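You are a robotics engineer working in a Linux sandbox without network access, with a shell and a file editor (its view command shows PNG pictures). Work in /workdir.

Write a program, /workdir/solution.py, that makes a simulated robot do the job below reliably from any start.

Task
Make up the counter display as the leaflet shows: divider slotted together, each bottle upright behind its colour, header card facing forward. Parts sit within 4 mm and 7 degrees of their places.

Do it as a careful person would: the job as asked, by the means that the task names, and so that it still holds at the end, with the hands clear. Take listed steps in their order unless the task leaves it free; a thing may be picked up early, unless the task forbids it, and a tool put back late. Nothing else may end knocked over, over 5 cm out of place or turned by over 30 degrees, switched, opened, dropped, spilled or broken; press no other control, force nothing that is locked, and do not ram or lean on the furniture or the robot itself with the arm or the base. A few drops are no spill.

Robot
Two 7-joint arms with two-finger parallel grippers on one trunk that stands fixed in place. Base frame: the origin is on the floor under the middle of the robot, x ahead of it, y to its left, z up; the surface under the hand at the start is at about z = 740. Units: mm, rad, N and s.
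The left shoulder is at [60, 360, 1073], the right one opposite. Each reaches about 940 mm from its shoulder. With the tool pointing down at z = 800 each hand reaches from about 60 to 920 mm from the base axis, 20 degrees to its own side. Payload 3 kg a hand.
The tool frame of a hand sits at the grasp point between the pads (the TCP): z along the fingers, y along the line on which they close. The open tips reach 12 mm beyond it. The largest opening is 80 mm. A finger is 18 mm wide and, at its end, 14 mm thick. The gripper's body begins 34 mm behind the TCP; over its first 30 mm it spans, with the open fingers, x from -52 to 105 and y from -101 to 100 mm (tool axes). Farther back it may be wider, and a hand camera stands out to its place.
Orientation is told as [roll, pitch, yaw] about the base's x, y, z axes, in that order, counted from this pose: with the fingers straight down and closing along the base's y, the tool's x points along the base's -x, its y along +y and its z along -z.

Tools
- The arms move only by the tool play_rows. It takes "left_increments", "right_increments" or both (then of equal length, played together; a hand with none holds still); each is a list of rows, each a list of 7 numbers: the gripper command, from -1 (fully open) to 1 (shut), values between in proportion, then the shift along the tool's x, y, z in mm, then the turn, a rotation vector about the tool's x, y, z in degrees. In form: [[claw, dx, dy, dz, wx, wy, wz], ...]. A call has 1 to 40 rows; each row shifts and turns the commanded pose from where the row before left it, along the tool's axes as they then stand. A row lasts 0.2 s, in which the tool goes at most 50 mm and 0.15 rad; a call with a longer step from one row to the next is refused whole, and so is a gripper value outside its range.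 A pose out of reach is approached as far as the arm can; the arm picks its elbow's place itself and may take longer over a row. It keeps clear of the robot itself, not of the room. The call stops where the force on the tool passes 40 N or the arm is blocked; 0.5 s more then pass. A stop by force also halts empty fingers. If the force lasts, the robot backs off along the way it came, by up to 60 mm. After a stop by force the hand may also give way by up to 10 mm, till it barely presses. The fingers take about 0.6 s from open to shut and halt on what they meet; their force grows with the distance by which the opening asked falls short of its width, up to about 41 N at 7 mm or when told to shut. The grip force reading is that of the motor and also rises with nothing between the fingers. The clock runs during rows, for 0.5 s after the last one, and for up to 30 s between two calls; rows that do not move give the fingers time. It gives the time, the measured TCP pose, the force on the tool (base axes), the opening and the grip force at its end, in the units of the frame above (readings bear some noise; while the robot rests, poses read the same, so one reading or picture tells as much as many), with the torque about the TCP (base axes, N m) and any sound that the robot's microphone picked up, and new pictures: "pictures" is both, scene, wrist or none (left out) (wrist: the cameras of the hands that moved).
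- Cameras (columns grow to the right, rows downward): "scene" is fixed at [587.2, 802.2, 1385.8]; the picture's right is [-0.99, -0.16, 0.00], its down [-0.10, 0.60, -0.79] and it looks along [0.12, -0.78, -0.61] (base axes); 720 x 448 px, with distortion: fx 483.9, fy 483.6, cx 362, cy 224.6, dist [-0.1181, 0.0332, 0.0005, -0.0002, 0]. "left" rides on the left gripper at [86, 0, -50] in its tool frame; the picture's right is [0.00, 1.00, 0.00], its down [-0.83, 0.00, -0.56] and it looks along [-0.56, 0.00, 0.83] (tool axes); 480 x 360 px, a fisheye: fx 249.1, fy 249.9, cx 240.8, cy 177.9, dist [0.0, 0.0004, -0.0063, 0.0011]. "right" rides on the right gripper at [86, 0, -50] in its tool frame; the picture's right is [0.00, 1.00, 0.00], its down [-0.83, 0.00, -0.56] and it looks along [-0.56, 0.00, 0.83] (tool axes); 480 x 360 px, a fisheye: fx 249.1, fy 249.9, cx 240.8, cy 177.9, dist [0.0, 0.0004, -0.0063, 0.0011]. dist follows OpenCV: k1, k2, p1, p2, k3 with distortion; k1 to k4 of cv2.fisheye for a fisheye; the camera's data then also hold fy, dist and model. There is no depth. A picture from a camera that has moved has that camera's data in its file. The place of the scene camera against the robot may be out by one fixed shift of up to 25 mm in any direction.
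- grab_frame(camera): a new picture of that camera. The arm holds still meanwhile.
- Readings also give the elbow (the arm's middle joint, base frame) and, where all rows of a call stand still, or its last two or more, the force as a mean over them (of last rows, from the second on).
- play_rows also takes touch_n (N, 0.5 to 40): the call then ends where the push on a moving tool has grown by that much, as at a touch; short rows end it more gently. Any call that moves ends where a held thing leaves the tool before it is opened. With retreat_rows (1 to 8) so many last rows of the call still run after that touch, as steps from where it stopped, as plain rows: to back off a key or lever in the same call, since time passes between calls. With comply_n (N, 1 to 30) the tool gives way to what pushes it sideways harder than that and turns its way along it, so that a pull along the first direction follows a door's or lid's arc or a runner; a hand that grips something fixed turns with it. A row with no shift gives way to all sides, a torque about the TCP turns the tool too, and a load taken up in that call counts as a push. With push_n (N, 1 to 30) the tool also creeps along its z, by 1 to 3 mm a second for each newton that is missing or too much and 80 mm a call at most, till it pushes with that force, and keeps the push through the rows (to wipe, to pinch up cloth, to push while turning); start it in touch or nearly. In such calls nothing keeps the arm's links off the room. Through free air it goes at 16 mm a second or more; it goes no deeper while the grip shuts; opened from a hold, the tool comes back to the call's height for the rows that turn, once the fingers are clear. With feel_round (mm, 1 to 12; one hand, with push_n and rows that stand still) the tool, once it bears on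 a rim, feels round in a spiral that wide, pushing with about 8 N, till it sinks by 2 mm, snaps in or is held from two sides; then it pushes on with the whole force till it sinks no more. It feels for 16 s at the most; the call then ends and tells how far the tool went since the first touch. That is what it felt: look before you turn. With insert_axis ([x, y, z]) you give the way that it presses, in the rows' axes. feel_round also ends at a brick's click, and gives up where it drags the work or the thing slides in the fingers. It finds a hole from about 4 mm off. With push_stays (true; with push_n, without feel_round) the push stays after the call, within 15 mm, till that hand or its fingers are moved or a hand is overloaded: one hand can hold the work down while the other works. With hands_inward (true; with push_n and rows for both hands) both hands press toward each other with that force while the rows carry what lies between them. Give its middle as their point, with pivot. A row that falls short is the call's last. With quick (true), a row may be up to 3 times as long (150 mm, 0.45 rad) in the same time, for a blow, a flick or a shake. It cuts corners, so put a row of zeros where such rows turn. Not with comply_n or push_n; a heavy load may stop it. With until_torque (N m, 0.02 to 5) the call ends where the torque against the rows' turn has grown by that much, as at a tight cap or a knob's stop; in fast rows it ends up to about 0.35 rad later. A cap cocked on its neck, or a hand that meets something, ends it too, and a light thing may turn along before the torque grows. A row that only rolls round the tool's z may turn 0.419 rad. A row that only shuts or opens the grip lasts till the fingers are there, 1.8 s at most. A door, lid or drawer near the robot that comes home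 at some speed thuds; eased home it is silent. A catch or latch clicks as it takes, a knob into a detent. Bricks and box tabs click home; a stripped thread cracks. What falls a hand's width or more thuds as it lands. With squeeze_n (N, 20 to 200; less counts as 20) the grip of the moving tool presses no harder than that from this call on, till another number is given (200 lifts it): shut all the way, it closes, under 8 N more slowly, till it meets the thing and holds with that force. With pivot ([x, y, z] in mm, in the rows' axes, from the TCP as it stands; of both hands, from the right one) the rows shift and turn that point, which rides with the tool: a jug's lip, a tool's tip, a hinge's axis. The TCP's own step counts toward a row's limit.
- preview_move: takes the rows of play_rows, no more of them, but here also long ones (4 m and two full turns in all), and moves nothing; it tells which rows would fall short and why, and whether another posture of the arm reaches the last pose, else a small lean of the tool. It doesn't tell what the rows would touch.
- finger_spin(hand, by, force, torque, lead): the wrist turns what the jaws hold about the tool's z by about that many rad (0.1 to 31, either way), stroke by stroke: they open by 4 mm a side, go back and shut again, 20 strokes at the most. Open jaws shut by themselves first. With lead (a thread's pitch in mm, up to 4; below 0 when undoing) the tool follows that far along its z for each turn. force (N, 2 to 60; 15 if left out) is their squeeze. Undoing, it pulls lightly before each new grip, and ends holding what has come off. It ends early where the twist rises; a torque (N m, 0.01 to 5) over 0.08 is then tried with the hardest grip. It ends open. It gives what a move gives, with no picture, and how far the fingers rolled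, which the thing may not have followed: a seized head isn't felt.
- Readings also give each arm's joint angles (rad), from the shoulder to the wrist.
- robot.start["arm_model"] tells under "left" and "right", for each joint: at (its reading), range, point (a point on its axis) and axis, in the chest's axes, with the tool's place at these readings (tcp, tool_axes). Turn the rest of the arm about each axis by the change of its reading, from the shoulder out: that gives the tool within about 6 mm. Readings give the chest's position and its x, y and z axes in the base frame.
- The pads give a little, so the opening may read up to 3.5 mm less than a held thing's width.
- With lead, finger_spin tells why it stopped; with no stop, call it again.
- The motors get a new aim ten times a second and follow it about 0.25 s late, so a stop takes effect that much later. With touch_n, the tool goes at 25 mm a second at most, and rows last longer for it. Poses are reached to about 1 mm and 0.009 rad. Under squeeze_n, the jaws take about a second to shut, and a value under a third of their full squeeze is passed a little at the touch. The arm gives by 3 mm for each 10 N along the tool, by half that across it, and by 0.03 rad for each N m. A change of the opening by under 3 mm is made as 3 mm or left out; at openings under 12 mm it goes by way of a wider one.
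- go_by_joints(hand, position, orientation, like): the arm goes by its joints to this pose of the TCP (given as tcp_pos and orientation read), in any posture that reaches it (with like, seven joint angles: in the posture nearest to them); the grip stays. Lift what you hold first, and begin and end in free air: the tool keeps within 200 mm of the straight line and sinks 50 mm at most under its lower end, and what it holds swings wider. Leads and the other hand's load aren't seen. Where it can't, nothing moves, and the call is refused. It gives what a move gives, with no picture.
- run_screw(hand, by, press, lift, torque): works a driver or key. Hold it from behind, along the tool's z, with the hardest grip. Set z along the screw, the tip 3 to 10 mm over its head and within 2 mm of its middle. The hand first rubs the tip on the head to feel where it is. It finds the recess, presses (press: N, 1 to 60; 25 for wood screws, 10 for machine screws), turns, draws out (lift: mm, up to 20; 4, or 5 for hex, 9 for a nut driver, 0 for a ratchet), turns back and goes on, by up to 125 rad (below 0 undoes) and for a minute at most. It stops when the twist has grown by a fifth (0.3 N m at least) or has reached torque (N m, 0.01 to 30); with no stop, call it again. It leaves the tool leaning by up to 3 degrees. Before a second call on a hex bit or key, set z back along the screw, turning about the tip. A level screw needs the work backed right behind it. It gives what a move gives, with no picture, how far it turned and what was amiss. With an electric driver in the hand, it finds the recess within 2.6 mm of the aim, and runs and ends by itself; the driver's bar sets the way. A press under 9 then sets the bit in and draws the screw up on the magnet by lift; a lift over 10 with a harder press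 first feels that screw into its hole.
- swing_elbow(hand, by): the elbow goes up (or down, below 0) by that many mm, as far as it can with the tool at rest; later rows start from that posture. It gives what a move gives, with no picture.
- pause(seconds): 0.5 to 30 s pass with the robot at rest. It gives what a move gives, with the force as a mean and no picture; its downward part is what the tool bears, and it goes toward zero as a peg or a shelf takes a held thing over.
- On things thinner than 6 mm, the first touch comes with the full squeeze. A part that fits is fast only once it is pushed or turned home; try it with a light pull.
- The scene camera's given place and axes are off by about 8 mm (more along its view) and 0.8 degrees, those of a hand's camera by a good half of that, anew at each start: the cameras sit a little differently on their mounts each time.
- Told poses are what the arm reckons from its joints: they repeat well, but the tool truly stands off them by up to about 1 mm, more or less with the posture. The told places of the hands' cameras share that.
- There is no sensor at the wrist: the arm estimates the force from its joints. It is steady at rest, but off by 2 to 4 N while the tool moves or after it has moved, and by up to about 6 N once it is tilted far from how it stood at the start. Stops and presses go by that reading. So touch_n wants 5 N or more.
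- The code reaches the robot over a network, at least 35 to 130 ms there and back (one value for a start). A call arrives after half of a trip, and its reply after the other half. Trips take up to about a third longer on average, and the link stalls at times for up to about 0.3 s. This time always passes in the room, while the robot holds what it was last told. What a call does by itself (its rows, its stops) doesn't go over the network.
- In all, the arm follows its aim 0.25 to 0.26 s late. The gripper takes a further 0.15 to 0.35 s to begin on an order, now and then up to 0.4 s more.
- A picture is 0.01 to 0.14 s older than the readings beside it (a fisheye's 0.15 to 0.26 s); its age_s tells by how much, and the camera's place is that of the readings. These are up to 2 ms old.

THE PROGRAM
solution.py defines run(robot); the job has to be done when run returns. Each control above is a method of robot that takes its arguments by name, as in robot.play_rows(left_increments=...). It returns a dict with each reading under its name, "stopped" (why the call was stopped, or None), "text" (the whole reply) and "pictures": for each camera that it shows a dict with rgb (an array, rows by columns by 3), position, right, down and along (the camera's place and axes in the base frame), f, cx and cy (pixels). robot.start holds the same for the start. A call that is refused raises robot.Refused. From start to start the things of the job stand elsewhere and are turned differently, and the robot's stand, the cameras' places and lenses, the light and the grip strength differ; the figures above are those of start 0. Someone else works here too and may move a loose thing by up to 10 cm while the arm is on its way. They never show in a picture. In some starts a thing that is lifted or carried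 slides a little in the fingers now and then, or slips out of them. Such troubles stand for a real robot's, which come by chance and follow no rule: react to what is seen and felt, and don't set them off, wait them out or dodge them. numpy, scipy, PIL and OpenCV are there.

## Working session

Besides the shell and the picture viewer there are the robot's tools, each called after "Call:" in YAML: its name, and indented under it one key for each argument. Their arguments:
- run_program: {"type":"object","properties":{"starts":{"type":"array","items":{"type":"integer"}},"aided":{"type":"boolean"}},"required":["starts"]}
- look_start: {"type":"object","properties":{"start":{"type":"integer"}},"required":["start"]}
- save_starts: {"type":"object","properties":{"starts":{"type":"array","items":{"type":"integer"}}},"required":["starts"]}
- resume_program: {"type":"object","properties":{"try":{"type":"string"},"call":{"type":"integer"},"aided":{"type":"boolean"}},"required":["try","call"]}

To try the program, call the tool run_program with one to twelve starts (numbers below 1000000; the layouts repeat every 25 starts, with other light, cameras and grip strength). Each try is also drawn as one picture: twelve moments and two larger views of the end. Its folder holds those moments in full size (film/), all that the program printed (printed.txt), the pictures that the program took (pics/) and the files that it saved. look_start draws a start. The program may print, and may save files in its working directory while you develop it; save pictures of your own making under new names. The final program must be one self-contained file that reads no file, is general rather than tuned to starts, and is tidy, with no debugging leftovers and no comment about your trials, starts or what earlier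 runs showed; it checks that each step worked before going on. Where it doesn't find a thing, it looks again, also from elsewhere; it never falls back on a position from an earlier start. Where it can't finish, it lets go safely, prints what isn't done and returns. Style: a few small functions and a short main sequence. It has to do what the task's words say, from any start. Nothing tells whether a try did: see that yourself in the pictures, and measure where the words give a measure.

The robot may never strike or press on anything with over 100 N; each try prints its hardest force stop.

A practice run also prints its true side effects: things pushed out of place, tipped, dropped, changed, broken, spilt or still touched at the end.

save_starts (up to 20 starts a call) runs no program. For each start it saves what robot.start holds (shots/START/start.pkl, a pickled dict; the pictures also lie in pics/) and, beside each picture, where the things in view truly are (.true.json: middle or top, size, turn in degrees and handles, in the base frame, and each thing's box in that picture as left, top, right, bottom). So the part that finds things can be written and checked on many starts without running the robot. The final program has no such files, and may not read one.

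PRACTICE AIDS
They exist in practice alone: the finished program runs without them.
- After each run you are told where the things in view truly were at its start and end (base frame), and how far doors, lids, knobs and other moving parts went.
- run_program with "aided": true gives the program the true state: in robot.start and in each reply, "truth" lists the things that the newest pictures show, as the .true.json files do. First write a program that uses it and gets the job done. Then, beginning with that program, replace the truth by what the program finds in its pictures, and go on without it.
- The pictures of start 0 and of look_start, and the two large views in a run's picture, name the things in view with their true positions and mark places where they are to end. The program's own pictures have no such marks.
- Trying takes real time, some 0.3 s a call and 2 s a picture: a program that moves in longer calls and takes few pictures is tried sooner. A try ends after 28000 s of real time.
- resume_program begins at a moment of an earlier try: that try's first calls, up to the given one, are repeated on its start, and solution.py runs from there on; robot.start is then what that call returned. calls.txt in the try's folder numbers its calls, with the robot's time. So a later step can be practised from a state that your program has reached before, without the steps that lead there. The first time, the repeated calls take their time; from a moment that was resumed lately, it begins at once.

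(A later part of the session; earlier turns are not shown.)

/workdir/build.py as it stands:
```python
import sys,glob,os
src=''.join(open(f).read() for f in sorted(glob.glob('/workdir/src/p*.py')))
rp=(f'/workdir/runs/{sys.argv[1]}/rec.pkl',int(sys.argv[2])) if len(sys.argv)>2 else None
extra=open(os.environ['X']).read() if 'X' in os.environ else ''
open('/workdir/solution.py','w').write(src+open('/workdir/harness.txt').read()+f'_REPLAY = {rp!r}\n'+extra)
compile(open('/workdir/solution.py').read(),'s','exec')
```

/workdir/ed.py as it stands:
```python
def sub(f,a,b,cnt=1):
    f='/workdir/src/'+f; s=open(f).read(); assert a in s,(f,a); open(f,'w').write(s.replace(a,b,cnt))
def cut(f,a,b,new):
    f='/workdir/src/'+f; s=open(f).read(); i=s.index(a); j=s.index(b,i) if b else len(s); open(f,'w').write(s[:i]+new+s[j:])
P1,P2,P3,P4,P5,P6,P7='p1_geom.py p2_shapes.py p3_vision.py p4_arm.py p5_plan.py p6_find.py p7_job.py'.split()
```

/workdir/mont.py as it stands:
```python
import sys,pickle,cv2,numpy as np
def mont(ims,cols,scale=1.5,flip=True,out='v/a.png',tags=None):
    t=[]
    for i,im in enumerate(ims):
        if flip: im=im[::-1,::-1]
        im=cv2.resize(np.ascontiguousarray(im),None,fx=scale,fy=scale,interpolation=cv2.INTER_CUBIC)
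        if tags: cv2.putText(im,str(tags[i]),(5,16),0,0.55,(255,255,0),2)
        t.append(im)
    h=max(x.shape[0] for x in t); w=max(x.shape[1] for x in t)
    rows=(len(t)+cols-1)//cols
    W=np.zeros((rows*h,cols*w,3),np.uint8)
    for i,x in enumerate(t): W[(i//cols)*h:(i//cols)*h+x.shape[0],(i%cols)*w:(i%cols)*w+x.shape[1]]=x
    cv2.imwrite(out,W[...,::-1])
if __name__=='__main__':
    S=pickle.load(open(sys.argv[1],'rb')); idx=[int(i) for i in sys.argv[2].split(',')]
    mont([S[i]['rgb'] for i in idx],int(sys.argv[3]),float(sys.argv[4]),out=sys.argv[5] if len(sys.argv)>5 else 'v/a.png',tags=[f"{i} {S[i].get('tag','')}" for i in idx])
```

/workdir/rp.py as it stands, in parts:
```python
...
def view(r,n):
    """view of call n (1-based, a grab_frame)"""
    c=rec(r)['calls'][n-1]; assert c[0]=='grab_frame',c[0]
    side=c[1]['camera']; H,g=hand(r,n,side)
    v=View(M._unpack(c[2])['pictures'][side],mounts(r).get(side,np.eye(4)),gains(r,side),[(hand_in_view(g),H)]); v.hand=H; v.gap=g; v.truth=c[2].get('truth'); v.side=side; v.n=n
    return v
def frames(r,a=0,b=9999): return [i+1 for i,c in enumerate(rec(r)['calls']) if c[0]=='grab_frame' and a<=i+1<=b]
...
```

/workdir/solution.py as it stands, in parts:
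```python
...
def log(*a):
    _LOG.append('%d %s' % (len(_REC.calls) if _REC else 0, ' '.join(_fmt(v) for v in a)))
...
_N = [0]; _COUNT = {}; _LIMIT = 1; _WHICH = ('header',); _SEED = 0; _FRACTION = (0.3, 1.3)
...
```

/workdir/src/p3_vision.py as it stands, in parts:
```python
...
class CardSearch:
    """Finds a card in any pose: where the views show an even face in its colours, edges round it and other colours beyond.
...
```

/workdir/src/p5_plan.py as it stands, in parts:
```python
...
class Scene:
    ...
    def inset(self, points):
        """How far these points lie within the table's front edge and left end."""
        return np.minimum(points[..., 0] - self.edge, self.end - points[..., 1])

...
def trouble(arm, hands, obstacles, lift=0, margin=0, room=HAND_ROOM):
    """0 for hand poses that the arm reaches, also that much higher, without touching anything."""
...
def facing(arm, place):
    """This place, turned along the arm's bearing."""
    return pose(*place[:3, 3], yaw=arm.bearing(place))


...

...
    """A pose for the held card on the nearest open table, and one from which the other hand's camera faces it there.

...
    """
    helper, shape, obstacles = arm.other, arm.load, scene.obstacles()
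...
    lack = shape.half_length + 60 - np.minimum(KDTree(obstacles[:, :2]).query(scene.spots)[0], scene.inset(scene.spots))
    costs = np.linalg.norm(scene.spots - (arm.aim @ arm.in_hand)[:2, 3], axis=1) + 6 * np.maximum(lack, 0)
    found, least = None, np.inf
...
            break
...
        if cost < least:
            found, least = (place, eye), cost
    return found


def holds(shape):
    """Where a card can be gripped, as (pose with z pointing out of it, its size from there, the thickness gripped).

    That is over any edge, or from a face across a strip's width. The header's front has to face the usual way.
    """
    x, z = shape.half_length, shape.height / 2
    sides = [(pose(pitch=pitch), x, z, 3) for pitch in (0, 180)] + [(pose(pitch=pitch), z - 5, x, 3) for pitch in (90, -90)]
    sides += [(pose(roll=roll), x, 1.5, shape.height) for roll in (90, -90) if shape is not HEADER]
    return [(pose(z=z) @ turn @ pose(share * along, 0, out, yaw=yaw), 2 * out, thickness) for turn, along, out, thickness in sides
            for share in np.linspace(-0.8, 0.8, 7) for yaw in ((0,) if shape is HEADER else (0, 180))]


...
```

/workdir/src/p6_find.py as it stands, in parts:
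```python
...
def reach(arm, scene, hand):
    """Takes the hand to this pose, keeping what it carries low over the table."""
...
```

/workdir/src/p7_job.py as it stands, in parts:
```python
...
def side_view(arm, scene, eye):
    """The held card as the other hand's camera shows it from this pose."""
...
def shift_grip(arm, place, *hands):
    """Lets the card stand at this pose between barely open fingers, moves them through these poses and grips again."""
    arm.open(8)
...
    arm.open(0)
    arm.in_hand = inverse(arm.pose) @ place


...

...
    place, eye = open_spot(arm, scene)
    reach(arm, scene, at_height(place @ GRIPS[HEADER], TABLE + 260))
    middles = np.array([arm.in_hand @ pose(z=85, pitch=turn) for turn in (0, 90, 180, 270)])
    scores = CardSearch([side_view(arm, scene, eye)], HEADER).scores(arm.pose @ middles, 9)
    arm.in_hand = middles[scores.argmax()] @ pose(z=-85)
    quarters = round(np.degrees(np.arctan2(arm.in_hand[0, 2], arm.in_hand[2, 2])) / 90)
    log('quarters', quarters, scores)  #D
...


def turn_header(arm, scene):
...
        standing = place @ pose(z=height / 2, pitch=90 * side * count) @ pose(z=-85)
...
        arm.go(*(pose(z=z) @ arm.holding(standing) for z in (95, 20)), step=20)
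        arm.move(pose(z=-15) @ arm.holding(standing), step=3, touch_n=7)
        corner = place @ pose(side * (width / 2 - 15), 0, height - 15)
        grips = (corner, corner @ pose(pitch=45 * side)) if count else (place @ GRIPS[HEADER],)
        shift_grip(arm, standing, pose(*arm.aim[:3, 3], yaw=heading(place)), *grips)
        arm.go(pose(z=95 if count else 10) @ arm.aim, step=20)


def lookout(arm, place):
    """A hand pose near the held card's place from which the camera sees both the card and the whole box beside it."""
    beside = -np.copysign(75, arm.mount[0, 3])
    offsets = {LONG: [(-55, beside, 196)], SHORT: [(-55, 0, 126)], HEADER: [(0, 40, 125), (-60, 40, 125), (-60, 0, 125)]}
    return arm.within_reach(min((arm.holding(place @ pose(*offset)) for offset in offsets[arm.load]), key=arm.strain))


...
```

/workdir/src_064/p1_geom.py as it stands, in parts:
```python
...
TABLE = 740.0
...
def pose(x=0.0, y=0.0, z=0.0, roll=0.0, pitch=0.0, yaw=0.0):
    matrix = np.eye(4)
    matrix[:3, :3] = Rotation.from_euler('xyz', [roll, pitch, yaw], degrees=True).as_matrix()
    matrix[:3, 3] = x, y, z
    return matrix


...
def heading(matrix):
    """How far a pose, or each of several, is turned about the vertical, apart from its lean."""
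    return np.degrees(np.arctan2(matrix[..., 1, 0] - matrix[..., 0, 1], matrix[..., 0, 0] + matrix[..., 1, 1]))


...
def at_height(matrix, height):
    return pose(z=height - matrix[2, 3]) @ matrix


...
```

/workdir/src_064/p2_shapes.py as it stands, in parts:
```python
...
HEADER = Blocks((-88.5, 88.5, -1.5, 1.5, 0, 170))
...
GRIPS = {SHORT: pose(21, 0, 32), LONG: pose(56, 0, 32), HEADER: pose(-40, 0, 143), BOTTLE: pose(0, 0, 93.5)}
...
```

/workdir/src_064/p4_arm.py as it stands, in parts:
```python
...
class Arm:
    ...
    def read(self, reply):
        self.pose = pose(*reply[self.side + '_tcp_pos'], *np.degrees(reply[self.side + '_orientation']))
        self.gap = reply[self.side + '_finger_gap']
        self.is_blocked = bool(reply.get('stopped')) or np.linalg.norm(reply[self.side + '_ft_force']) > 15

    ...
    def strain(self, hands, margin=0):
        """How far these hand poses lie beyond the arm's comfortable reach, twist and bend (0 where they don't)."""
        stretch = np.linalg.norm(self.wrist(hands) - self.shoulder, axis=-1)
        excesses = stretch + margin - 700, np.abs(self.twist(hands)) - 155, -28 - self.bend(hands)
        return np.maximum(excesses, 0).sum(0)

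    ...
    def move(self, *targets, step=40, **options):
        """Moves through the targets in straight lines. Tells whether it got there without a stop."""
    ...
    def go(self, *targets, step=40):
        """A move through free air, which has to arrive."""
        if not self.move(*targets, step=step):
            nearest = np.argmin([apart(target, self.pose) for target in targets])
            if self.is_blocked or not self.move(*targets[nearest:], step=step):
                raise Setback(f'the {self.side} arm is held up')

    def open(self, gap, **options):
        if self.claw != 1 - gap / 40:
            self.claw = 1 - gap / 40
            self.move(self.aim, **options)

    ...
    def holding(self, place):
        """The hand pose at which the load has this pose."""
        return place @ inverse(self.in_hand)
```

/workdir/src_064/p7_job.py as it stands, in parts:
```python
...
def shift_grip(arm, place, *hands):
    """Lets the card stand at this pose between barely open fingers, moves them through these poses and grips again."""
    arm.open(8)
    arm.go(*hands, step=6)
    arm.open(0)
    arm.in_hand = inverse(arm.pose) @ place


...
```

```bash
cd /workdir; W=170 ./lg 066 768 1200 | grep -v -e search -e confirm | head -40;  W=200 ./lg 066 801 812 all
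```

```text
769   l [732.0 313.6 990.0 0.2 0.3 -66.4] e [273.7 -93.9 33.1 -0.1 -0.2 -30.4] g 3.10 F (1.00 -0.50 -0.90) ASTRAY
786 fallen [658.6 225.4 762.8 83.5 -7.8 115.3] 1.05
801 fallen [658.7 225.7 764.0 96.9 8.0 -64.8] 1.19
801 loose grip 4.91 [-88.5 0.0 42.3 0.0 -90.0 0.0] 3 48 22 -50.00 0.00 of 371
807   l [668.8 302.3 783.2 32.0 6.8 -155.8] e [-0.5 4.5 2.5 2.2 -0.2 0.2] g 19.30 F (2.00 -4.30 8.10) ASTRAY
808   l [683.1 237.5 897.5 31.9 6.8 -155.8] e [1.3 -2.2 -6.2 -2.0 0.1 -0.3] g 3.10 F (0.10 0.40 0.50) ASTRAY
814 quarters 1 [0.90 0.11 -0.03 0.28]
818   l [817.4 359.3 902.0 0.0 40.9 -52.7] e [-4.1 -8.8 -4.7 0.1 -15.9 0.1] g 8.10 F (0.90 1.20 0.50) ASTRAY
819   l [817.4 359.3 902.0 0.0 45.0 -52.7] e [-5.7 -11.2 -7.9 0.3 -18.5 -0.2] g 8.10 F (0.70 2.60 0.20) ASTRAY
819 SETBACK the left arm is held up
824 quarters 0 [-0.37 -0.44 -0.18 0.03]
828 SETBACK something slipped out of the left hand
833 find_card header [-73.1 109.6 5.5 2.1 -3.3 -0.0] 0.09
836 find_card header [-96.9 109.9 4.1 2.3 -3.3 0.0] 0.07
839 find_card header [-69.0 110.9 5.7 -1.6 -3.3 0.0] 0.07
854 fallen [704.4 352.0 756.3 95.1 -6.0 -139.9] 1.22
869 fallen [704.7 352.5 757.0 94.4 -6.2 -139.8] 1.34
869 drag [704.7 352.5 0.00 626.0 533.0 0.00 626.0 533.0 0.00]
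874   l [626.0 533.0 773.2 0.0 0.0 -30.0] e [0.3 0.0 -18.0 0.3 -0.1 -0.0] g 9.80 F (2.90 -2.30 8.10) ASTRAY
875   l [626.3 532.9 990.0 0.3 -0.1 -30.0] e [-0.2 0.1 -4.3 0.1 0.2 -0.0] g 9.50 F (0.90 0.10 -1.10) ASTRAY
892 fallen [641.3 499.2 740.1 90.1 -0.1 -139.0] 1.37
907 fallen [641.1 499.2 741.0 90.0 -0.2 41.0] 1.50
907 loose grip 5.39 [70.8 0.0 0.0 180.0 0.0 180.0] 3 48 22 -50.00 0.00 of 56
913   l [652.8 593.7 746.3 40.0 0.2 -139.0] e [-0.1 3.3 1.5 2.0 -0.0 -0.0] g 20.70 F (1.60 -3.00 8.70) ASTRAY
914   l [682.4 558.7 863.8 40.0 0.2 -139.0] e [-0.2 -0.8 -4.3 -1.4 0.0 -0.0] g 2.50 F (0.30 -2.10 1.90) ASTRAY
920 quarters -2 [1.2 0.11 -0.31 0.38]
943 corner -0.20 -2.00 0.72 -0.56
943 looks right True
946 entered [0.4 1.5 3.7 0.3 -0.1 0.1]
947 seated [0.1 1.2 -0.5 0.1 0.1 -0.1]
954 find_card header [0.1 46.7 4.0 0.0 0.0 0.0] 0.95
955 cpu 118.05
801 fallen [658.7 225.7 764.0 96.9 8.0 -64.8] 1.19
801 loose grip 4.91 [-88.5 0.0 42.3 0.0 -90.0 0.0] 3 48 22 -50.00 0.00 of 371
802   l [649.3 156.1 1000.4 0.1 0.0 82.3] e [0.2 0.3 -0.4 0.1 0.0 0.0] g 47.60 F (0.10 -0.10 1.20) 
803   l swing [653.4 324.5 990.0 31.9 6.8 -155.8] e [-0.2 -0.1 -0.2 -0.1 0.0 -0.0] 
804   l [653.4 324.5 825.3 31.9 6.8 -155.8] e [0.1 0.3 -0.1 0.2 0.1 -0.2] g 47.60 F (0.70 -2.70 0.30) 
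805   l [653.4 324.5 825.3 31.9 6.8 -155.8] e [0.4 0.5 -0.3 0.0 -0.0 -0.1] g 47.60 F (0.40 -1.70 -0.30) 
806   l [668.9 302.4 783.2 31.9 6.8 -155.8] e [0.5 0.4 -0.0 0.0 -0.0 -0.1] g 47.60 F (1.00 -1.60 2.20) 
807   l [668.8 302.3 783.2 32.0 6.8 -155.8] e [-0.5 4.5 2.5 2.2 -0.2 0.2] g 19.30 F (2.00 -4.30 8.10) ASTRAY
808   l [683.1 237.5 897.5 31.9 6.8 -155.8] e [1.3 -2.2 -6.2 -2.0 0.1 -0.3] g 3.10 F (0.10 0.40 0.50) ASTRAY
809   l [683.2 236.0 930.9 29.9 7.1 -156.0] e [0.3 0.1 -0.7 -0.0 -0.1 0.1] g 3.10 F (-0.70 -1.50 0.90) 
810   l [750.8 446.8 1000.0 0.0 0.0 -52.7] e [-0.1 0.4 0.3 0.1 0.1 -0.0] g 3.10 F (0.30 0.30 -1.70) 
811   r swing [605.5 231.3 1000.0 0.0 -30.0 47.3] e [0.5 0.4 -0.0 0.1 0.3 0.0] 
```

```bash
cd /workdir; cat > e.py <<'E'
from ed import *
cut(P5,'def open_spot(','def holds(','''def open_spot(arm, scene, hands=None, turns=(-100,)):
    """A pose for the held card on the nearest open table, and one from which the other hand's camera faces it there.

    The hand needs room at these poses in the card's frame, or else all along the card.
    """
    helper, shape, obstacles = arm.other, arm.load, scene.obstacles()
    hands = np.array(hands or [pose(x, 0, 32) for x in (-shape.half_length, 0, shape.half_length)])
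    lack = shape.half_length + 60 - np.minimum(KDTree(obstacles[:, :2]).query(scene.spots)[0], scene.inset(scene.spots))
    costs = np.linalg.norm(scene.spots - (arm.aim @ arm.in_hand)[:2, 3], axis=1) + 6 * np.maximum(lack, 0)
    found, least = None, np.inf
    for index, turn in itertools.product(costs.argsort(), turns):
        if costs[index] >= least:
            break
        sight = facing(helper, pose(*scene.spots[index], TABLE))
        place, eye = sight @ pose(yaw=turn), sight @ pose(-250, 0, 260, pitch=-30)
        cost = costs[index] + 100 * (helper.strain(eye) + trouble(arm, place @ hands, obstacles, 210).max())
        if cost < least:
            found, least = (place, eye), cost
    return found


''')
sub(P7,'''    arm.go(*hands, step=6)
    arm.open(0)''','''    arm.move(*hands, step=6)
    arm.open(0)''')
cut(P7,'def turn_header(','def lookout(','''def quarter_turns(arm, scene):
    """Sees which way up the held header hangs. Gives the number of quarter turns by which it is off, and their sign."""
    place, eye = open_spot(arm, scene)
    reach(arm, scene, at_height(place @ GRIPS[HEADER], TABLE + 260))
    middles = np.array([arm.in_hand @ pose(z=85, pitch=turn) for turn in (0, 90, 180, 270)])
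    scores = CardSearch([side_view(arm, scene, eye)], HEADER).scores(arm.pose @ middles, 9)
    arm.in_hand = middles[scores.argmax()] @ pose(z=-85)
    quarters = round(np.degrees(np.arctan2(arm.in_hand[0, 2], arm.in_hand[2, 2])) / 90)
    log('quarters', quarters, scores)  #D
    return abs(quarters), np.sign(quarters)


def turn_header(arm, scene):
    """Turns the held header top up: stood on the table, it is gripped anew by a corner for each quarter turn."""
    quarters, side = quarter_turns(arm, scene)
    hands = [pose(75 * side, 0, 160, pitch=45 * side), pose(-75 * side, 0, 160, pitch=-45 * side), GRIPS[HEADER]]
    place = open_spot(arm, scene, hands, range(-160, 180, 30))[0]
    for count in range(quarters, -1, -1):
        width, height = (170, 177) if count % 2 else (177, 170)
        standing = place @ pose(z=height / 2, pitch=90 * side * count) @ pose(z=-85)
        if count == quarters:
            reach(arm, scene, pose(z=95) @ arm.holding(standing))
        arm.go(*(pose(z=z) @ arm.holding(standing) for z in (95, 20)), step=20)
        arm.move(pose(z=-15) @ arm.holding(standing), step=3, touch_n=7)
        corner = place @ pose(side * (width / 2 - 15), 0, height - 15)
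        grips = (corner, corner @ pose(pitch=45 * side)) if count else (place @ GRIPS[HEADER],)
        shift_grip(arm, standing, pose(*arm.aim[:3, 3], yaw=heading(place)), *grips)
        arm.go(pose(z=95 if count else 10) @ arm.aim, step=20)


''')
E
python e.py; python - <<'E'
s=open('/workdir/xh.txt').read()
s=s.replace("_N = [0]; _LIMIT = 6;","_N = [0]; _COUNT = {}; _LIMIT = 1;")
s=s.replace("if name not in _WHICH or _N[0] >= _LIMIT: return","if name not in _WHICH or _COUNT.get(name, 0) >= _LIMIT: return")
s=s.replace("_N[0] += 1; _random.seed(_SEED * 100 + _N[0]);","_N[0] += 1; _COUNT[name] = _COUNT.get(name, 0) + 1; _random.seed(_SEED * 100 + _N[0] + 1000 * int(scene.stand.home[0, 3] / 5));")
s=s.replace("scene.box.place @ local @ lookout(arm)","lookout(arm, scene.box.place @ local)")
open('/workdir/xh.txt','w').write(s)
E
cat xh.txt | sed -n 8,16p; (cat xh.txt xc.txt; echo "_WHICH=('long strip','short strip 1','short strip 3','header')") > xx.txt; X=xx.txt python build.py
```

```text
_insert = insert_card
def insert_card(arm, scene, name):
    if name not in _WHICH or _COUNT.get(name, 0) >= _LIMIT: return _insert(arm, scene, name)
    _N[0] += 1; _COUNT[name] = _COUNT.get(name, 0) + 1; _random.seed(_SEED * 100 + _N[0] + 1000 * int(scene.stand.home[0, 3] / 5)); f = _random.uniform(*_FRACTION)
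    local = easiest(arm, scene, arm.load, card_places(name))
    target = lookout(arm, scene.box.place @ local)
    arm.other.park(); path = [arm.aim]
    for t in (*low_way(arm, scene, target), target): path += arm.way(path[-1], t, 25)
    k = min(int(f * len(path)), len(path) - 1); tilt = pose(pitch=-np.sign(GRIPS[arm.load][0, 3]) * _random.choice((0, 1, 1)) * _random.uniform(0, 25 if arm.load is HEADER else 45))
```

Call:
run_program:
  starts: [248,240,246,243]
  aided: true

```text
start 248: the program ran to its end; ended at 255 s after 172 calls; force stops 0; side effects: none; picture: runs/067_start248/film.png
truly, at the start (base frame, mm): counter box middle [671.0, 78.0, 771.0], turned -82.0 degrees; long divider strip middle [781.0, 248.0, 777.0], turned -89.0 degrees; short divider strip middle [616.0, 244.0, 777.0], turned -89.0 degrees; short divider strip middle [671.0, 245.0, 777.0], turned -89.0 degrees; short divider strip middle [726.0, 246.0, 777.0], turned -89.0 degrees; header card middle [834.0, 249.0, 833.0], turned -89.0 degrees; blue display bottle middle [623.0, -258.0, 797.0], turned -102.0 degrees; white display bottle middle [625.0, -332.0, 797.0], turned -75.0 degrees; pink display bottle middle [618.0, -442.0, 797.0], turned -68.0 degrees; orange display bottle middle [707.0, -125.0, 797.0], turned -120.0 degrees; blue display bottle middle [740.0, -412.0, 797.0], turned -82.0 degrees; white display bottle middle [840.0, -184.0, 797.0], turned 122.0 degrees; orange display bottle middle [824.0, -258.0, 797.0], turned 15.0 degrees; pink display bottle middle [867.0, -325.0, 797.0], turned -80.0 degrees; strip stand middle [726.0, 246.0, 752.0], turned -89.0 degrees; purple display bottle middle [725.0, -332.0, 797.0], turned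 -67.0 degrees
truly, at the end (base frame, mm): counter box middle [663.0, 69.0, 771.0], turned -67.0 degrees; long divider strip middle [720.0, 141.0, 766.0], turned -73.0 degrees; short divider strip middle [618.0, 243.0, 777.0], turned -88.0 degrees; short divider strip middle [673.0, 245.0, 777.0], turned -88.0 degrees; short divider strip middle [728.0, 246.0, 777.0], turned -88.0 degrees; header card middle [839.0, 335.0, 830.0], turned -88.0 degrees; blue display bottle middle [623.0, -258.0, 797.0], turned -102.0 degrees; white display bottle middle [625.0, -332.0, 797.0], turned -75.0 degrees; pink display bottle middle [618.0, -442.0, 797.0], turned -68.0 degrees; orange display bottle middle [707.0, -125.0, 797.0], turned -120.0 degrees; blue display bottle middle [740.0, -412.0, 797.0], turned -82.0 degrees; white display bottle middle [840.0, -184.0, 797.0], turned 122.0 degrees; orange display bottle middle [824.0, -258.0, 797.0], turned 15.0 degrees; pink display bottle middle [867.0, -325.0, 797.0], turned -80.0 degrees
Stopped: a card was dropped where the hand has no grip on it.
Not in the display: the short strip 1, the short strip 2, the short strip 3, the long strip, the header, 8 of the bottles.

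start 240: the program ran to its end; ended at 685 s after 468 calls; force stops 0; side effects: none; picture: runs/067_start240/film.png
truly, at the start (base frame, mm): counter box middle [606.0, -11.0, 771.0], turned -138.0 degrees; long divider strip middle [769.0, 160.0, 777.0], turned -99.0 degrees; short divider strip middle [606.0, 186.0, 777.0], turned -99.0 degrees; short divider strip middle [660.0, 177.0, 777.0], turned -99.0 degrees; short divider strip middle [714.0, 169.0, 777.0], turned -99.0 degrees; header card middle [821.0, 152.0, 833.0], turned -99.0 degrees; blue display bottle middle [591.0, -266.0, 797.0], turned -118.0 degrees; white display bottle middle [600.0, -389.0, 797.0], turned -5.0 degrees; pink display bottle middle [522.0, -358.0, 797.0], turned -64.0 degrees; orange display bottle middle [771.0, -181.0, 797.0], turned -106.0 degrees; blue display bottle middle [590.0, -474.0, 797.0], turned -92.0 degrees; white display bottle middle [704.0, -173.0, 797.0], turned -104.0 degrees; orange display bottle middle [823.0, -336.0, 797.0], turned -122.0 degrees; pink display bottle middle [818.0, -484.0, 797.0], turned -44.0 degrees; strip stand middle [714.0, 169.0, 752.0], turned -99.0 degrees; purple display bottle middle [675.0, -382.0, 797.0], turned -67.0 degrees
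truly, at the end (base frame, mm): counter box middle [604.0, -13.0, 771.0], turned -138.0 degrees; long divider strip middle [603.0, -11.0, 773.0], turned 42.0 degrees; short divider strip middle [546.0, 163.0, 746.0], turned -89.0 degrees; short divider strip middle [644.0, 179.0, 777.0], turned -99.0 degrees; short divider strip middle [698.0, 171.0, 777.0], turned -99.0 degrees; header card middle [819.0, 240.0, 830.0], turned -99.0 degrees; blue display bottle middle [591.0, -266.0, 797.0], turned -118.0 degrees; white display bottle middle [600.0, -389.0, 797.0], turned -5.0 degrees; pink display bottle middle [522.0, -358.0, 797.0], turned -64.0 degrees; orange display bottle middle [771.0, -181.0, 797.0], turned -106.0 degrees; blue display bottle middle [590.0, -474.0, 797.0], turned -92.0 degrees; white display bottle middle [704.0, -173.0, 797.0], turned -104.0 degrees; orange display bottle middle [823.0, -336.0, 797.0], turned -122.0 degrees; pink display bottle middle [818.0, -484.0, 797.0], turned -44.0 degrees; purple display bottle middle [675.0, -382.0, 797.0], turned -67.0 degrees
Stopped: a card was dropped where the hand has no grip on it.
Not in the display: the short strip 1, the short strip 2, the short strip 3, the header, 8 of the bottles.

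start 246: the program ran to its end; ended at 869 s after 583 calls; force stops 2, the hardest at 59 N; side effects: none; picture: runs/067_start246/film.png
truly, at the start (base frame, mm): counter box middle [608.0, 54.0, 771.0], turned 175.0 degrees; long divider strip middle [769.0, 325.0, 777.0], turned -105.0 degrees; short divider strip middle [610.0, 368.0, 777.0], turned -105.0 degrees; short divider strip middle [663.0, 354.0, 777.0], turned -105.0 degrees; short divider strip middle [716.0, 340.0, 777.0], turned -105.0 degrees; header card middle [821.0, 312.0, 833.0], turned -105.0 degrees; blue display bottle middle [629.0, -109.0, 797.0], turned -100.0 degrees; white display bottle middle [493.0, -185.0, 797.0], turned -81.0 degrees; pink display bottle middle [550.0, -408.0, 797.0], turned -25.0 degrees; orange display bottle middle [727.0, -63.0, 797.0], turned 91.0 degrees; blue display bottle middle [650.0, -415.0, 797.0], turned -113.0 degrees; white display bottle middle [670.0, -183.0, 797.0], turned -56.0 degrees; orange display bottle middle [819.0, -257.0, 797.0], turned -130.0 degrees; pink display bottle middle [702.0, -327.0, 797.0], turned 104.0 degrees; purple display bottle middle [625.0, -282.0, 797.0], turned -67.0 degrees; strip stand middle [716.0, 340.0, 752.0], turned -105.0 degrees
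truly, at the end (base frame, mm): counter box middle [611.0, 49.0, 771.0], turned 175.0 degrees; long divider strip middle [642.0, 138.0, 741.0], turned 173.0 degrees; short divider strip middle [576.0, 376.0, 777.0], turned -104.0 degrees; short divider strip middle [629.0, 362.0, 777.0], turned -104.0 degrees; short divider strip middle [683.0, 349.0, 777.0], turned -104.0 degrees; header card middle [808.0, 405.0, 830.0], turned -104.0 degrees; blue display bottle middle [629.0, -109.0, 797.0], turned -100.0 degrees; white display bottle middle [493.0, -185.0, 797.0], turned -81.0 degrees; pink display bottle middle [550.0, -408.0, 797.0], turned -25.0 degrees; orange display bottle middle [727.0, -63.0, 797.0], turned 91.0 degrees; blue display bottle middle [650.0, -415.0, 797.0], turned -113.0 degrees; white display bottle middle [670.0, -183.0, 797.0], turned -56.0 degrees; orange display bottle middle [819.0, -257.0, 797.0], turned -130.0 degrees; pink display bottle middle [702.0, -327.0, 797.0], turned 104.0 degrees; purple display bottle middle [625.0, -282.0, 797.0], turned -67.0 degrees; strip stand middle [682.0, 349.0, 752.0], turned -104.0 degrees
Stopped: a card was dropped where the hand has no grip on it.
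Not in the display: the short strip 1, the short strip 2, the short strip 3, the long strip, the header, 8 of the bottles.

start 243: the program ran to its end; ended at 290 s after 198 calls; force stops 0; side effects: none; picture: runs/067_start243/film.png
truly, at the start (base frame, mm): counter box middle [782.0, 11.0, 771.0], turned -24.0 degrees; long divider strip middle [836.0, 267.0, 777.0], turned -82.0 degrees; short divider strip middle [673.0, 246.0, 777.0], turned -82.0 degrees; short divider strip middle [727.0, 253.0, 777.0], turned -82.0 degrees; short divider strip middle [782.0, 260.0, 777.0], turned -82.0 degrees; header card middle [889.0, 274.0, 833.0], turned -82.0 degrees; blue display bottle middle [620.0, -146.0, 797.0], turned -117.0 degrees; white display bottle middle [598.0, -327.0, 797.0], turned 13.0 degrees; pink display bottle middle [759.0, -483.0, 797.0], turned -88.0 degrees; orange display bottle middle [809.0, -131.0, 797.0], turned -72.0 degrees; blue display bottle middle [609.0, -411.0, 797.0], turned 14.0 degrees; white display bottle middle [914.0, -121.0, 797.0], turned -114.0 degrees; orange display bottle middle [849.0, -275.0, 797.0], turned -96.0 degrees; pink display bottle middle [929.0, -372.0, 797.0], turned -42.0 degrees; purple display bottle middle [725.0, -332.0, 797.0], turned -67.0 degrees; strip stand middle [782.0, 260.0, 752.0], turned -82.0 degrees
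truly, at the end (base frame, mm): counter box middle [681.0, 0.0, 771.0], turned -24.0 degrees; long divider strip middle [723.0, 128.0, 741.0], turned 180.0 degrees; short divider strip middle [609.0, 239.0, 777.0], turned -83.0 degrees; short divider strip middle [664.0, 246.0, 777.0], turned -83.0 degrees; short divider strip middle [718.0, 253.0, 777.0], turned -83.0 degrees; header card middle [819.0, 353.0, 830.0], turned -83.0 degrees; blue display bottle middle [620.0, -146.0, 797.0], turned -117.0 degrees; white display bottle middle [598.0, -327.0, 797.0], turned 13.0 degrees; pink display bottle middle [759.0, -483.0, 797.0], turned -88.0 degrees; orange display bottle middle [809.0, -131.0, 797.0], turned -72.0 degrees; blue display bottle middle [609.0, -411.0, 797.0], turned 14.0 degrees; white display bottle middle [914.0, -121.0, 797.0], turned -114.0 degrees; orange display bottle middle [849.0, -275.0, 797.0], turned -96.0 degrees; pink display bottle middle [929.0, -372.0, 797.0], turned -42.0 degrees
Stopped: a card was dropped where the hand has no grip on it.
Not in the display: the short strip 1, the short strip 2, the short strip 3, the long strip, the header, 8 of the bottles.
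```

```bash
cd /workdir; cat > sm <<'E'
#!/bin/bash
for d in /workdir/runs/$1*; do echo "== $(basename $d)"; grep -e SETBACK -e STOPPED -e MISSED -e Error -e "from side" -e FORCED -e " truth" -e "loose grip" -e " drag " -e pinch -e quarters -e cpu $d/log.txt | grep -v "SETBACK forced" | cut -c1-${W:-130}; done
E
chmod +x sm; ./sm 067
```

```text
== 067_start240
129 FORCED long strip 1.14 [1.2 -77.8 239.5 -0.1 -23.3 -0.2]
130 truth (([575.0 63.0 769.0] -138.00 1))
170 loose grip 1.49 [0.0 0.0 58.0 0.0 0.0 0.0] 3 16 22 0.00 0.00 of 1344
229 pinch [19.2 22.6 0.00 0.00]
241 SETBACK a grip missed
287 pinch [13.7 17.7 0.00 0.00]
362 FORCED short strip 1 0.31 [-89.1 -130.4 128.7 0.1 -0.4 46.8]
363 truth (([548.0 163.0 753.0] -87.00 115) ([644.0 179.0 777.0] -99.00 0) ([698.0 171.0 777.0] -99.00 0))
419 drag [548.6 162.2 0.00 507.0 193.1 0.00 507.0 193.1 0.00]
466 STOPPED a card was dropped where the hand has no grip on it
468 cpu 80.27
== 067_start243
150 FORCED long strip 0.59 [1.7 55.0 256.7 0.2 -22.4 -126.6]
151 truth (([723.0 128.0 741.0] 180.00 90))
196 pinch [19.0 13.9 13.9 19.0]
196 STOPPED a card was dropped where the hand has no grip on it
198 cpu 42.87
== 067_start246
129 FORCED long strip 1.14 [1.2 -78.5 240.0 0.2 -23.3 -0.3]
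130 truth (([639.0 164.0 741.0] 175.00 90))
175 pinch [7.0 7.0 7.0 7.0]
187 SETBACK a grip missed
233 pinch [7.0 7.0 7.0 7.0]
245 SETBACK a grip missed
291 pinch [7.0 7.0 7.0 7.0]
303 SETBACK a grip missed
349 pinch [7.0 7.0 7.0 7.0]
361 SETBACK a grip missed
407 pinch [7.0 7.0 7.0 7.0]
419 SETBACK a grip missed
465 pinch [7.0 7.0 7.0 7.0]
477 SETBACK a grip missed
523 pinch [7.0 7.0 7.0 7.0]
535 SETBACK a grip missed
581 pinch [13.1 14.9 14.9 13.1]
581 STOPPED a card was dropped where the hand has no grip on it
583 cpu 94.90
== 067_start248
129 FORCED long strip 0.93 [0.5 71.4 249.0 -0.0 -13.9 0.2]
130 truth (([720.0 141.0 766.0] -73.00 44))
170 STOPPED a card was dropped where the hand has no grip on it
172 cpu 42.96
```

```bash
cd /workdir; W=190 ./lg 067_start240 419 466 all | grep -v swing | head -20; W=190 ./lg 067_start246 175 187 all | grep -v swing | cut -c1-190 | head -14; grep -h "force" runs/067_start246/log.txt | cut -c1-220 | head -4; cat > t67.py <<'E'
from rp import *
ims=[]
for r,n in (('067_start240',419),('067_start240',466),('067_start243',190),('067_start246',169),('067_start248',170),('067_start240',229)):
    k=frames(r,0,n)[-3]; ims.append(view(r,k).rgb.clip(0,255).astype(np.uint8))
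mont(ims,3,0.9,True,'/workdir/v/a.png',list(range(6)))
E
python t67.py
```

```text
419 fallen [548.6 162.2 753.4 -114.6 0.0 92.7] 1.17
419 drag [548.6 162.2 0.00 507.0 193.1 0.00 507.0 193.1 0.00]
420   l [564.0 93.9 959.8 0.0 0.0 81.1] e [-0.1 -0.2 -0.4 0.0 0.0 -0.4] g 9.90 F (1.10 -0.50 0.90) 
421   l [564.0 93.9 990.0 0.0 0.0 81.0] e [-0.1 -0.3 0.2 0.0 0.0 -0.3] g 9.90 F (0.90 -1.40 0.10) 
423   l [548.6 162.2 786.9 0.0 0.0 0.0] e [-0.3 0.9 -0.7 0.3 0.1 0.2] g 9.90 F (-1.10 0.40 2.30) 
424   l [548.6 162.2 758.9 0.0 0.0 0.0] e [0.4 0.7 12.9 0.3 0.1 0.1] g 9.90 F (-0.20 -1.70 1.60) TOUCH 10
425   l [507.0 193.1 771.8 0.0 0.0 0.0] e [0.9 -0.6 -16.9 0.0 -0.5 -0.4] g 9.90 F (2.20 -2.80 3.80) ASTRAY
426   l [507.9 192.5 990.0 0.0 -0.5 -0.4] e [0.7 1.7 -0.0 0.1 0.1 0.0] g 9.90 F (0.50 -0.90 -1.50) 
427   l [508.1 192.9 990.0 0.0 -0.5 -0.4] e [0.6 0.7 -0.7 -0.0 0.2 -0.0] g 79.80 F (0.60 -0.40 -0.90) 
442 fallen [547.4 162.6 745.2 -79.3 0.6 -88.6] 1.06
444   l [585.5 103.9 960.0 0.0 0.0 135.0] e [-0.3 0.2 0.2 0.0 0.0 0.1] g 79.80 F (-0.70 0.10 2.10) 
447   l [585.5 103.8 990.0 0.0 0.0 135.0] e [0.1 -0.3 -0.1 0.0 0.0 0.1] g 79.80 F (1.00 0.90 -0.20) 
449   l [615.7 178.3 960.0 0.0 0.0 -167.0] e [0.7 1.3 0.2 0.0 0.0 -0.0] g 79.80 F (-1.10 -0.20 0.10) 
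452   l [615.6 177.9 990.0 0.0 0.0 -167.1] e [0.1 0.0 -0.6 0.0 -0.1 0.0] g 79.80 F (1.00 0.30 -0.10) 
454   l [556.0 232.1 960.0 0.0 0.0 -97.0] e [-0.0 -0.9 -0.2 -0.4 -0.1 -0.1] g 79.80 F (1.10 -1.90 0.90) 
457   l [555.8 232.1 990.0 -0.1 -0.0 -97.1] e [-0.0 0.1 -0.6 -0.3 -0.1 -0.1] g 79.80 F (0.30 -0.60 -0.30) 
459   l [485.1 194.4 960.0 0.0 0.0 -27.0] e [-0.1 -0.4 0.3 0.1 0.0 0.1] g 79.80 F (1.10 -0.40 1.30) 
462   l [485.0 194.3 990.0 0.0 0.0 -27.0] e [0.1 -0.1 -0.1 0.1 -0.1 0.0] g 79.80 F (0.20 -0.70 0.30) 
464   l [496.2 114.9 960.0 0.0 0.0 43.0] e [0.4 0.4 -0.2 -0.1 0.2 0.1] g 79.80 F (0.10 0.20 0.80) 
466 fallen [547.1 163.1 746.0 -80.8 -0.0 -88.2] 1.19
175 confirm long strip [637.7 165.2 -5.3] moved [-0.2 0.4 0.0] 0.56
175 sides (0.76 0.93)
175 pinch [7.0 7.0 7.0 7.0]
176   l [637.9 164.9 899.8 0.0 0.0 -18.7] e [-0.1 0.4 -0.6 0.0 0.1 -0.0] g 75.80 F (-0.90 -0.40 0.40) 
177   l [637.9 165.0 990.0 0.0 0.1 -18.7] e [0.3 -0.1 -0.2 0.0 -0.1 -0.0] g 75.80 F (0.10 -0.40 -0.60) 
179   l [615.8 166.9 822.0 0.0 0.0 174.7] e [-0.4 1.2 0.1 -0.1 0.0 0.0] g 75.80 F (-0.20 -0.90 1.10) 
181 confirm long strip [638.3 165.3 174.7] moved [-0.6 -0.5 0.0] 0.90
182   l [616.4 167.3 760.0 0.0 0.0 174.7] e [-0.1 1.4 -0.7 -0.1 -0.0 -0.1] g 75.80 F (0.70 1.40 1.10) 
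183   l [616.4 167.3 747.0 0.0 0.0 174.7] e [-0.2 0.2 8.5 0.4 0.0 -0.1] g 75.80 F (-0.80 -0.80 1.20) TOUCH 8
184   l [616.6 167.1 756.0 0.4 0.0 174.6] e [-0.3 0.6 -0.4 -0.1 -0.0 -0.1] g 75.80 F (-0.40 -1.00 1.50) 
185   l [616.7 167.0 755.9 0.4 0.0 174.6] e [-0.2 0.5 -0.3 -0.1 0.0 0.4] g 0.00 F (0.00 -0.50 0.10) 
186   l [616.7 166.8 755.8 0.4 -0.0 174.7] e [-0.1 0.4 -0.2 -0.1 0.0 0.3] g 76.20 F (-0.30 -0.30 0.30) 
187   l [616.7 167.1 815.8 0.3 -0.0 174.7] e [0.8 0.4 -0.2 -0.0 0.1 0.2] g 76.20 F (-1.20 -0.70 -0.30) 
187 SETBACK a grip missed
130 SETBACK forced
183   l [616.4 167.3 747.0 0.0 0.0 174.7] e [-0.2 0.2 8.5 0.4 0.0 -0.1] g 75.80 F (-0.80 -0.80 1.20) stopped in row 8 (left hand): the force on the tool changed by as much as was asked; the commanded pose now lies on the
241   l [616.2 167.5 747.0 0.0 0.0 174.7] e [0.8 0.4 8.5 0.3 -0.1 -0.1] g 75.80 F (0.50 0.50 0.20) stopped in row 9 (left hand): the force on the tool changed by as much as was asked; the commanded pose now lies on the r
299   l [616.7 167.3 747.0 0.0 0.0 174.7] e [-1.0 0.1 8.1 0.5 0.0 -0.0] g 75.80 F (0.40 -0.90 2.20) stopped in row 8 (left hand): the force on the tool changed by as much as was asked; the commanded pose now lies on the 
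```

View /workdir/v/a.png

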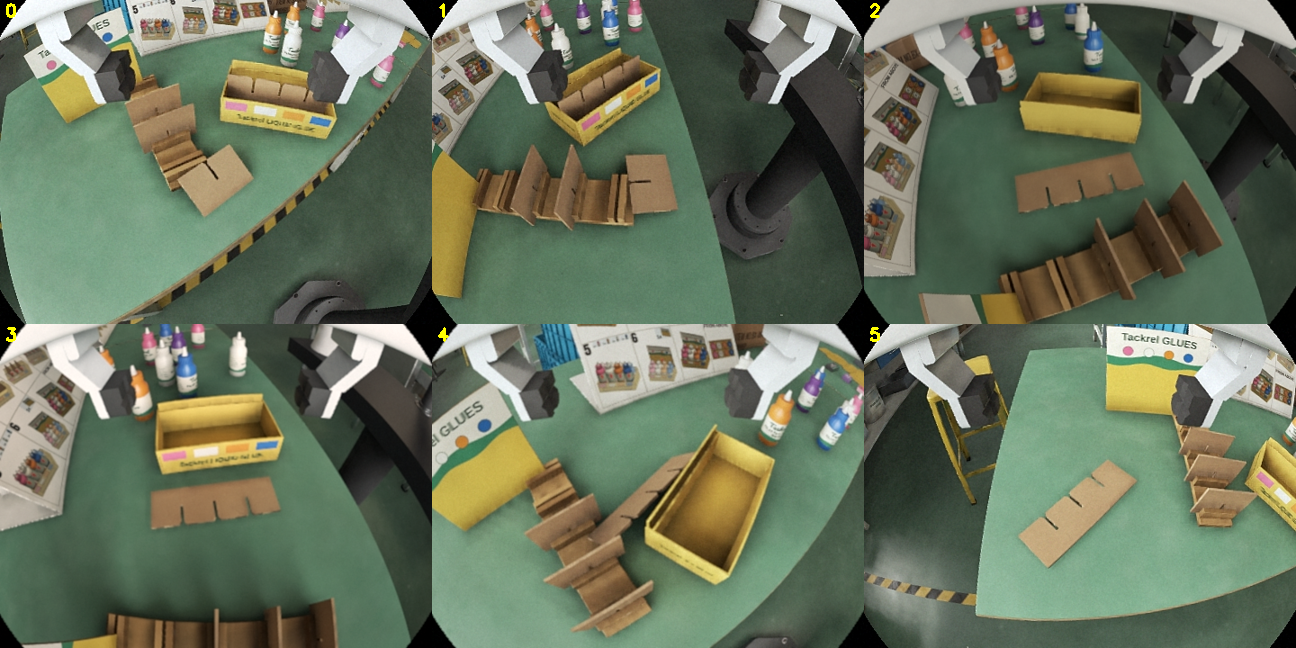

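```bash
cd /workdir; W=150 ./lg 067_start240 229 241 all | grep -v swing | head -14;  W=150 ./lg 067_start240 287 299 all | grep -v swing | tail -7; grep -h "stopped" runs/067_start246/log.txt | grep -v "changed by as" | cut -c1-200 | head -3; sed -n '/^def pick_up/,/^def fetch/p' src/p7_job.py
```

```text
229 confirm long strip [616.6 381.8 133.2] moved [-0.0 -0.1 -0.0] 0.92
229 sides (0.91 0.79)
229 pinch [19.2 22.6 0.00 0.00]
230   l [616.5 381.7 900.2 0.0 -0.1 2.2] e [0.1 0.6 -0.6 0.1 -0.2 -0.1] g 76.00 F (-0.50 -0.70 1.00) 
231   l [616.5 381.9 990.0 0.1 -0.1 2.2] e [-0.0 0.0 -0.0 0.1 -0.3 -0.1] g 76.00 F (-1.00 -0.80 0.40) 
233   l [631.7 365.7 822.0 0.0 0.0 -46.8] e [0.1 0.3 0.0 0.0 0.0 0.0] g 76.00 F (0.10 0.50 1.70) 
235 confirm long strip [616.7 381.5 133.2] moved [-0.1 0.1 0.0] 0.84
236   l [631.7 365.5 760.0 0.0 0.0 -46.8] e [-0.7 0.2 0.0 0.0 0.0 0.0] g 76.00 F (-0.30 -1.40 1.70) 
237   l [631.7 365.5 747.0 0.0 0.0 -46.8] e [0.2 0.8 8.2 0.0 0.0 0.0] g 76.00 F (-0.50 -0.80 2.40) TOUCH 9
238   l [632.5 365.9 755.7 0.0 0.0 -46.8] e [0.0 0.0 -0.5 0.0 0.0 -0.0] g 76.00 F (-0.40 -0.90 2.30) 
239   l [632.5 365.9 755.6 0.0 0.0 -46.8] e [0.0 -0.1 -0.4 0.0 0.0 -0.0] g 0.00 F (-0.40 -1.00 1.80) 
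240   l [632.5 365.9 755.5 0.0 0.0 -46.8] e [0.0 -0.1 -0.3 0.0 0.0 0.0] g 76.40 F (-0.30 -1.20 1.80) 
241   l [632.5 365.9 815.4 0.0 0.0 -46.8] e [-0.7 -0.1 -0.1 0.0 0.0 0.0] g 76.40 F (-0.10 -1.50 -0.70) 
241 SETBACK a grip missed
293 confirm long strip [563.4 425.3 133.2] moved [-0.1 0.3 0.0] 0.89
294   l [578.4 409.2 760.0 0.0 0.0 -46.8] e [-0.2 0.3 -0.5 -0.1 0.0 -0.0] g 76.00 F (-0.40 -0.70 1.20) 
295   l [578.4 409.2 747.0 0.0 0.0 -46.8] e [0.2 1.0 5.2 -0.1 0.0 -0.0] g 76.00 F (0.60 -0.50 2.40) TOUCH 11
296   l [579.3 409.8 752.7 -0.1 0.0 -46.8] e [0.0 -0.0 -0.4 -0.0 0.0 0.0] g 76.00 F (0.60 -0.60 2.40) 
297   l [579.3 409.8 752.6 -0.1 0.0 -46.8] e [0.1 0.1 -0.3 -0.0 0.0 0.0] g 57.00 F (0.80 -0.60 2.20) 
298   l [520.0 60.0 1010.0 0.0 0.0 -90.0] e [0.8 -0.2 -1.0 0.3 -0.1 0.2] g 57.00 F (0.30 -0.30 1.10) 
299   r [399.7 -500.5 1060.4 0.1 -0.2 -0.1] e [0.8 0.4 -0.0 -0.1 0.1 0.1] g 24.30 F (-0.40 -2.00 -0.80) 
531   l [616.2 166.5 747.0 0.0 0.0 174.9] e [-0.2 0.4 8.0 0.8 0.1 -0.2] g 75.80 F (-1.00 0.00 1.40) stopped in row 9 (left hand): the force on the tool passed its limit at 40 N (the readings are from 
533   l [616.4 166.2 755.4 0.7 0.1 174.7] e [0.9 0.3 -0.2 -0.3 -0.2 -0.0] g 15.90 F (0.10 -0.70 0.10) stopped in row 1 (left hand): the force on the tool passed its limit at 59 N (the readings are fro
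def pick_up(arm, scene, name):
    """Takes up a card that was dropped. A strip is first laid flat; a card that offers no grip is dragged till it does."""
    shape = CARDS[name]
    for _ in range(10):
        place = find_fallen(arm, scene, name)
        if shape is not HEADER and lies_flat(shape, place) and pinch_flat(arm, scene, measure_flat(arm, scene, name, place)):
            return
        if grip := loose_grip(arm, scene, shape, place):
            take_loose(arm, scene, shape, *grip)
            if shape is HEADER:
                return turn_header(arm, scene)
            lay_flat(arm, scene)
        else:
            drag(arm, drag_way(arm, scene, shape, place), 50 if shape is HEADER and lies_flat(shape, place) else 10)
    raise Unfinished(f"the {name} was dropped and can't be picked up")


def fetch_card(arm, scene, name):
```

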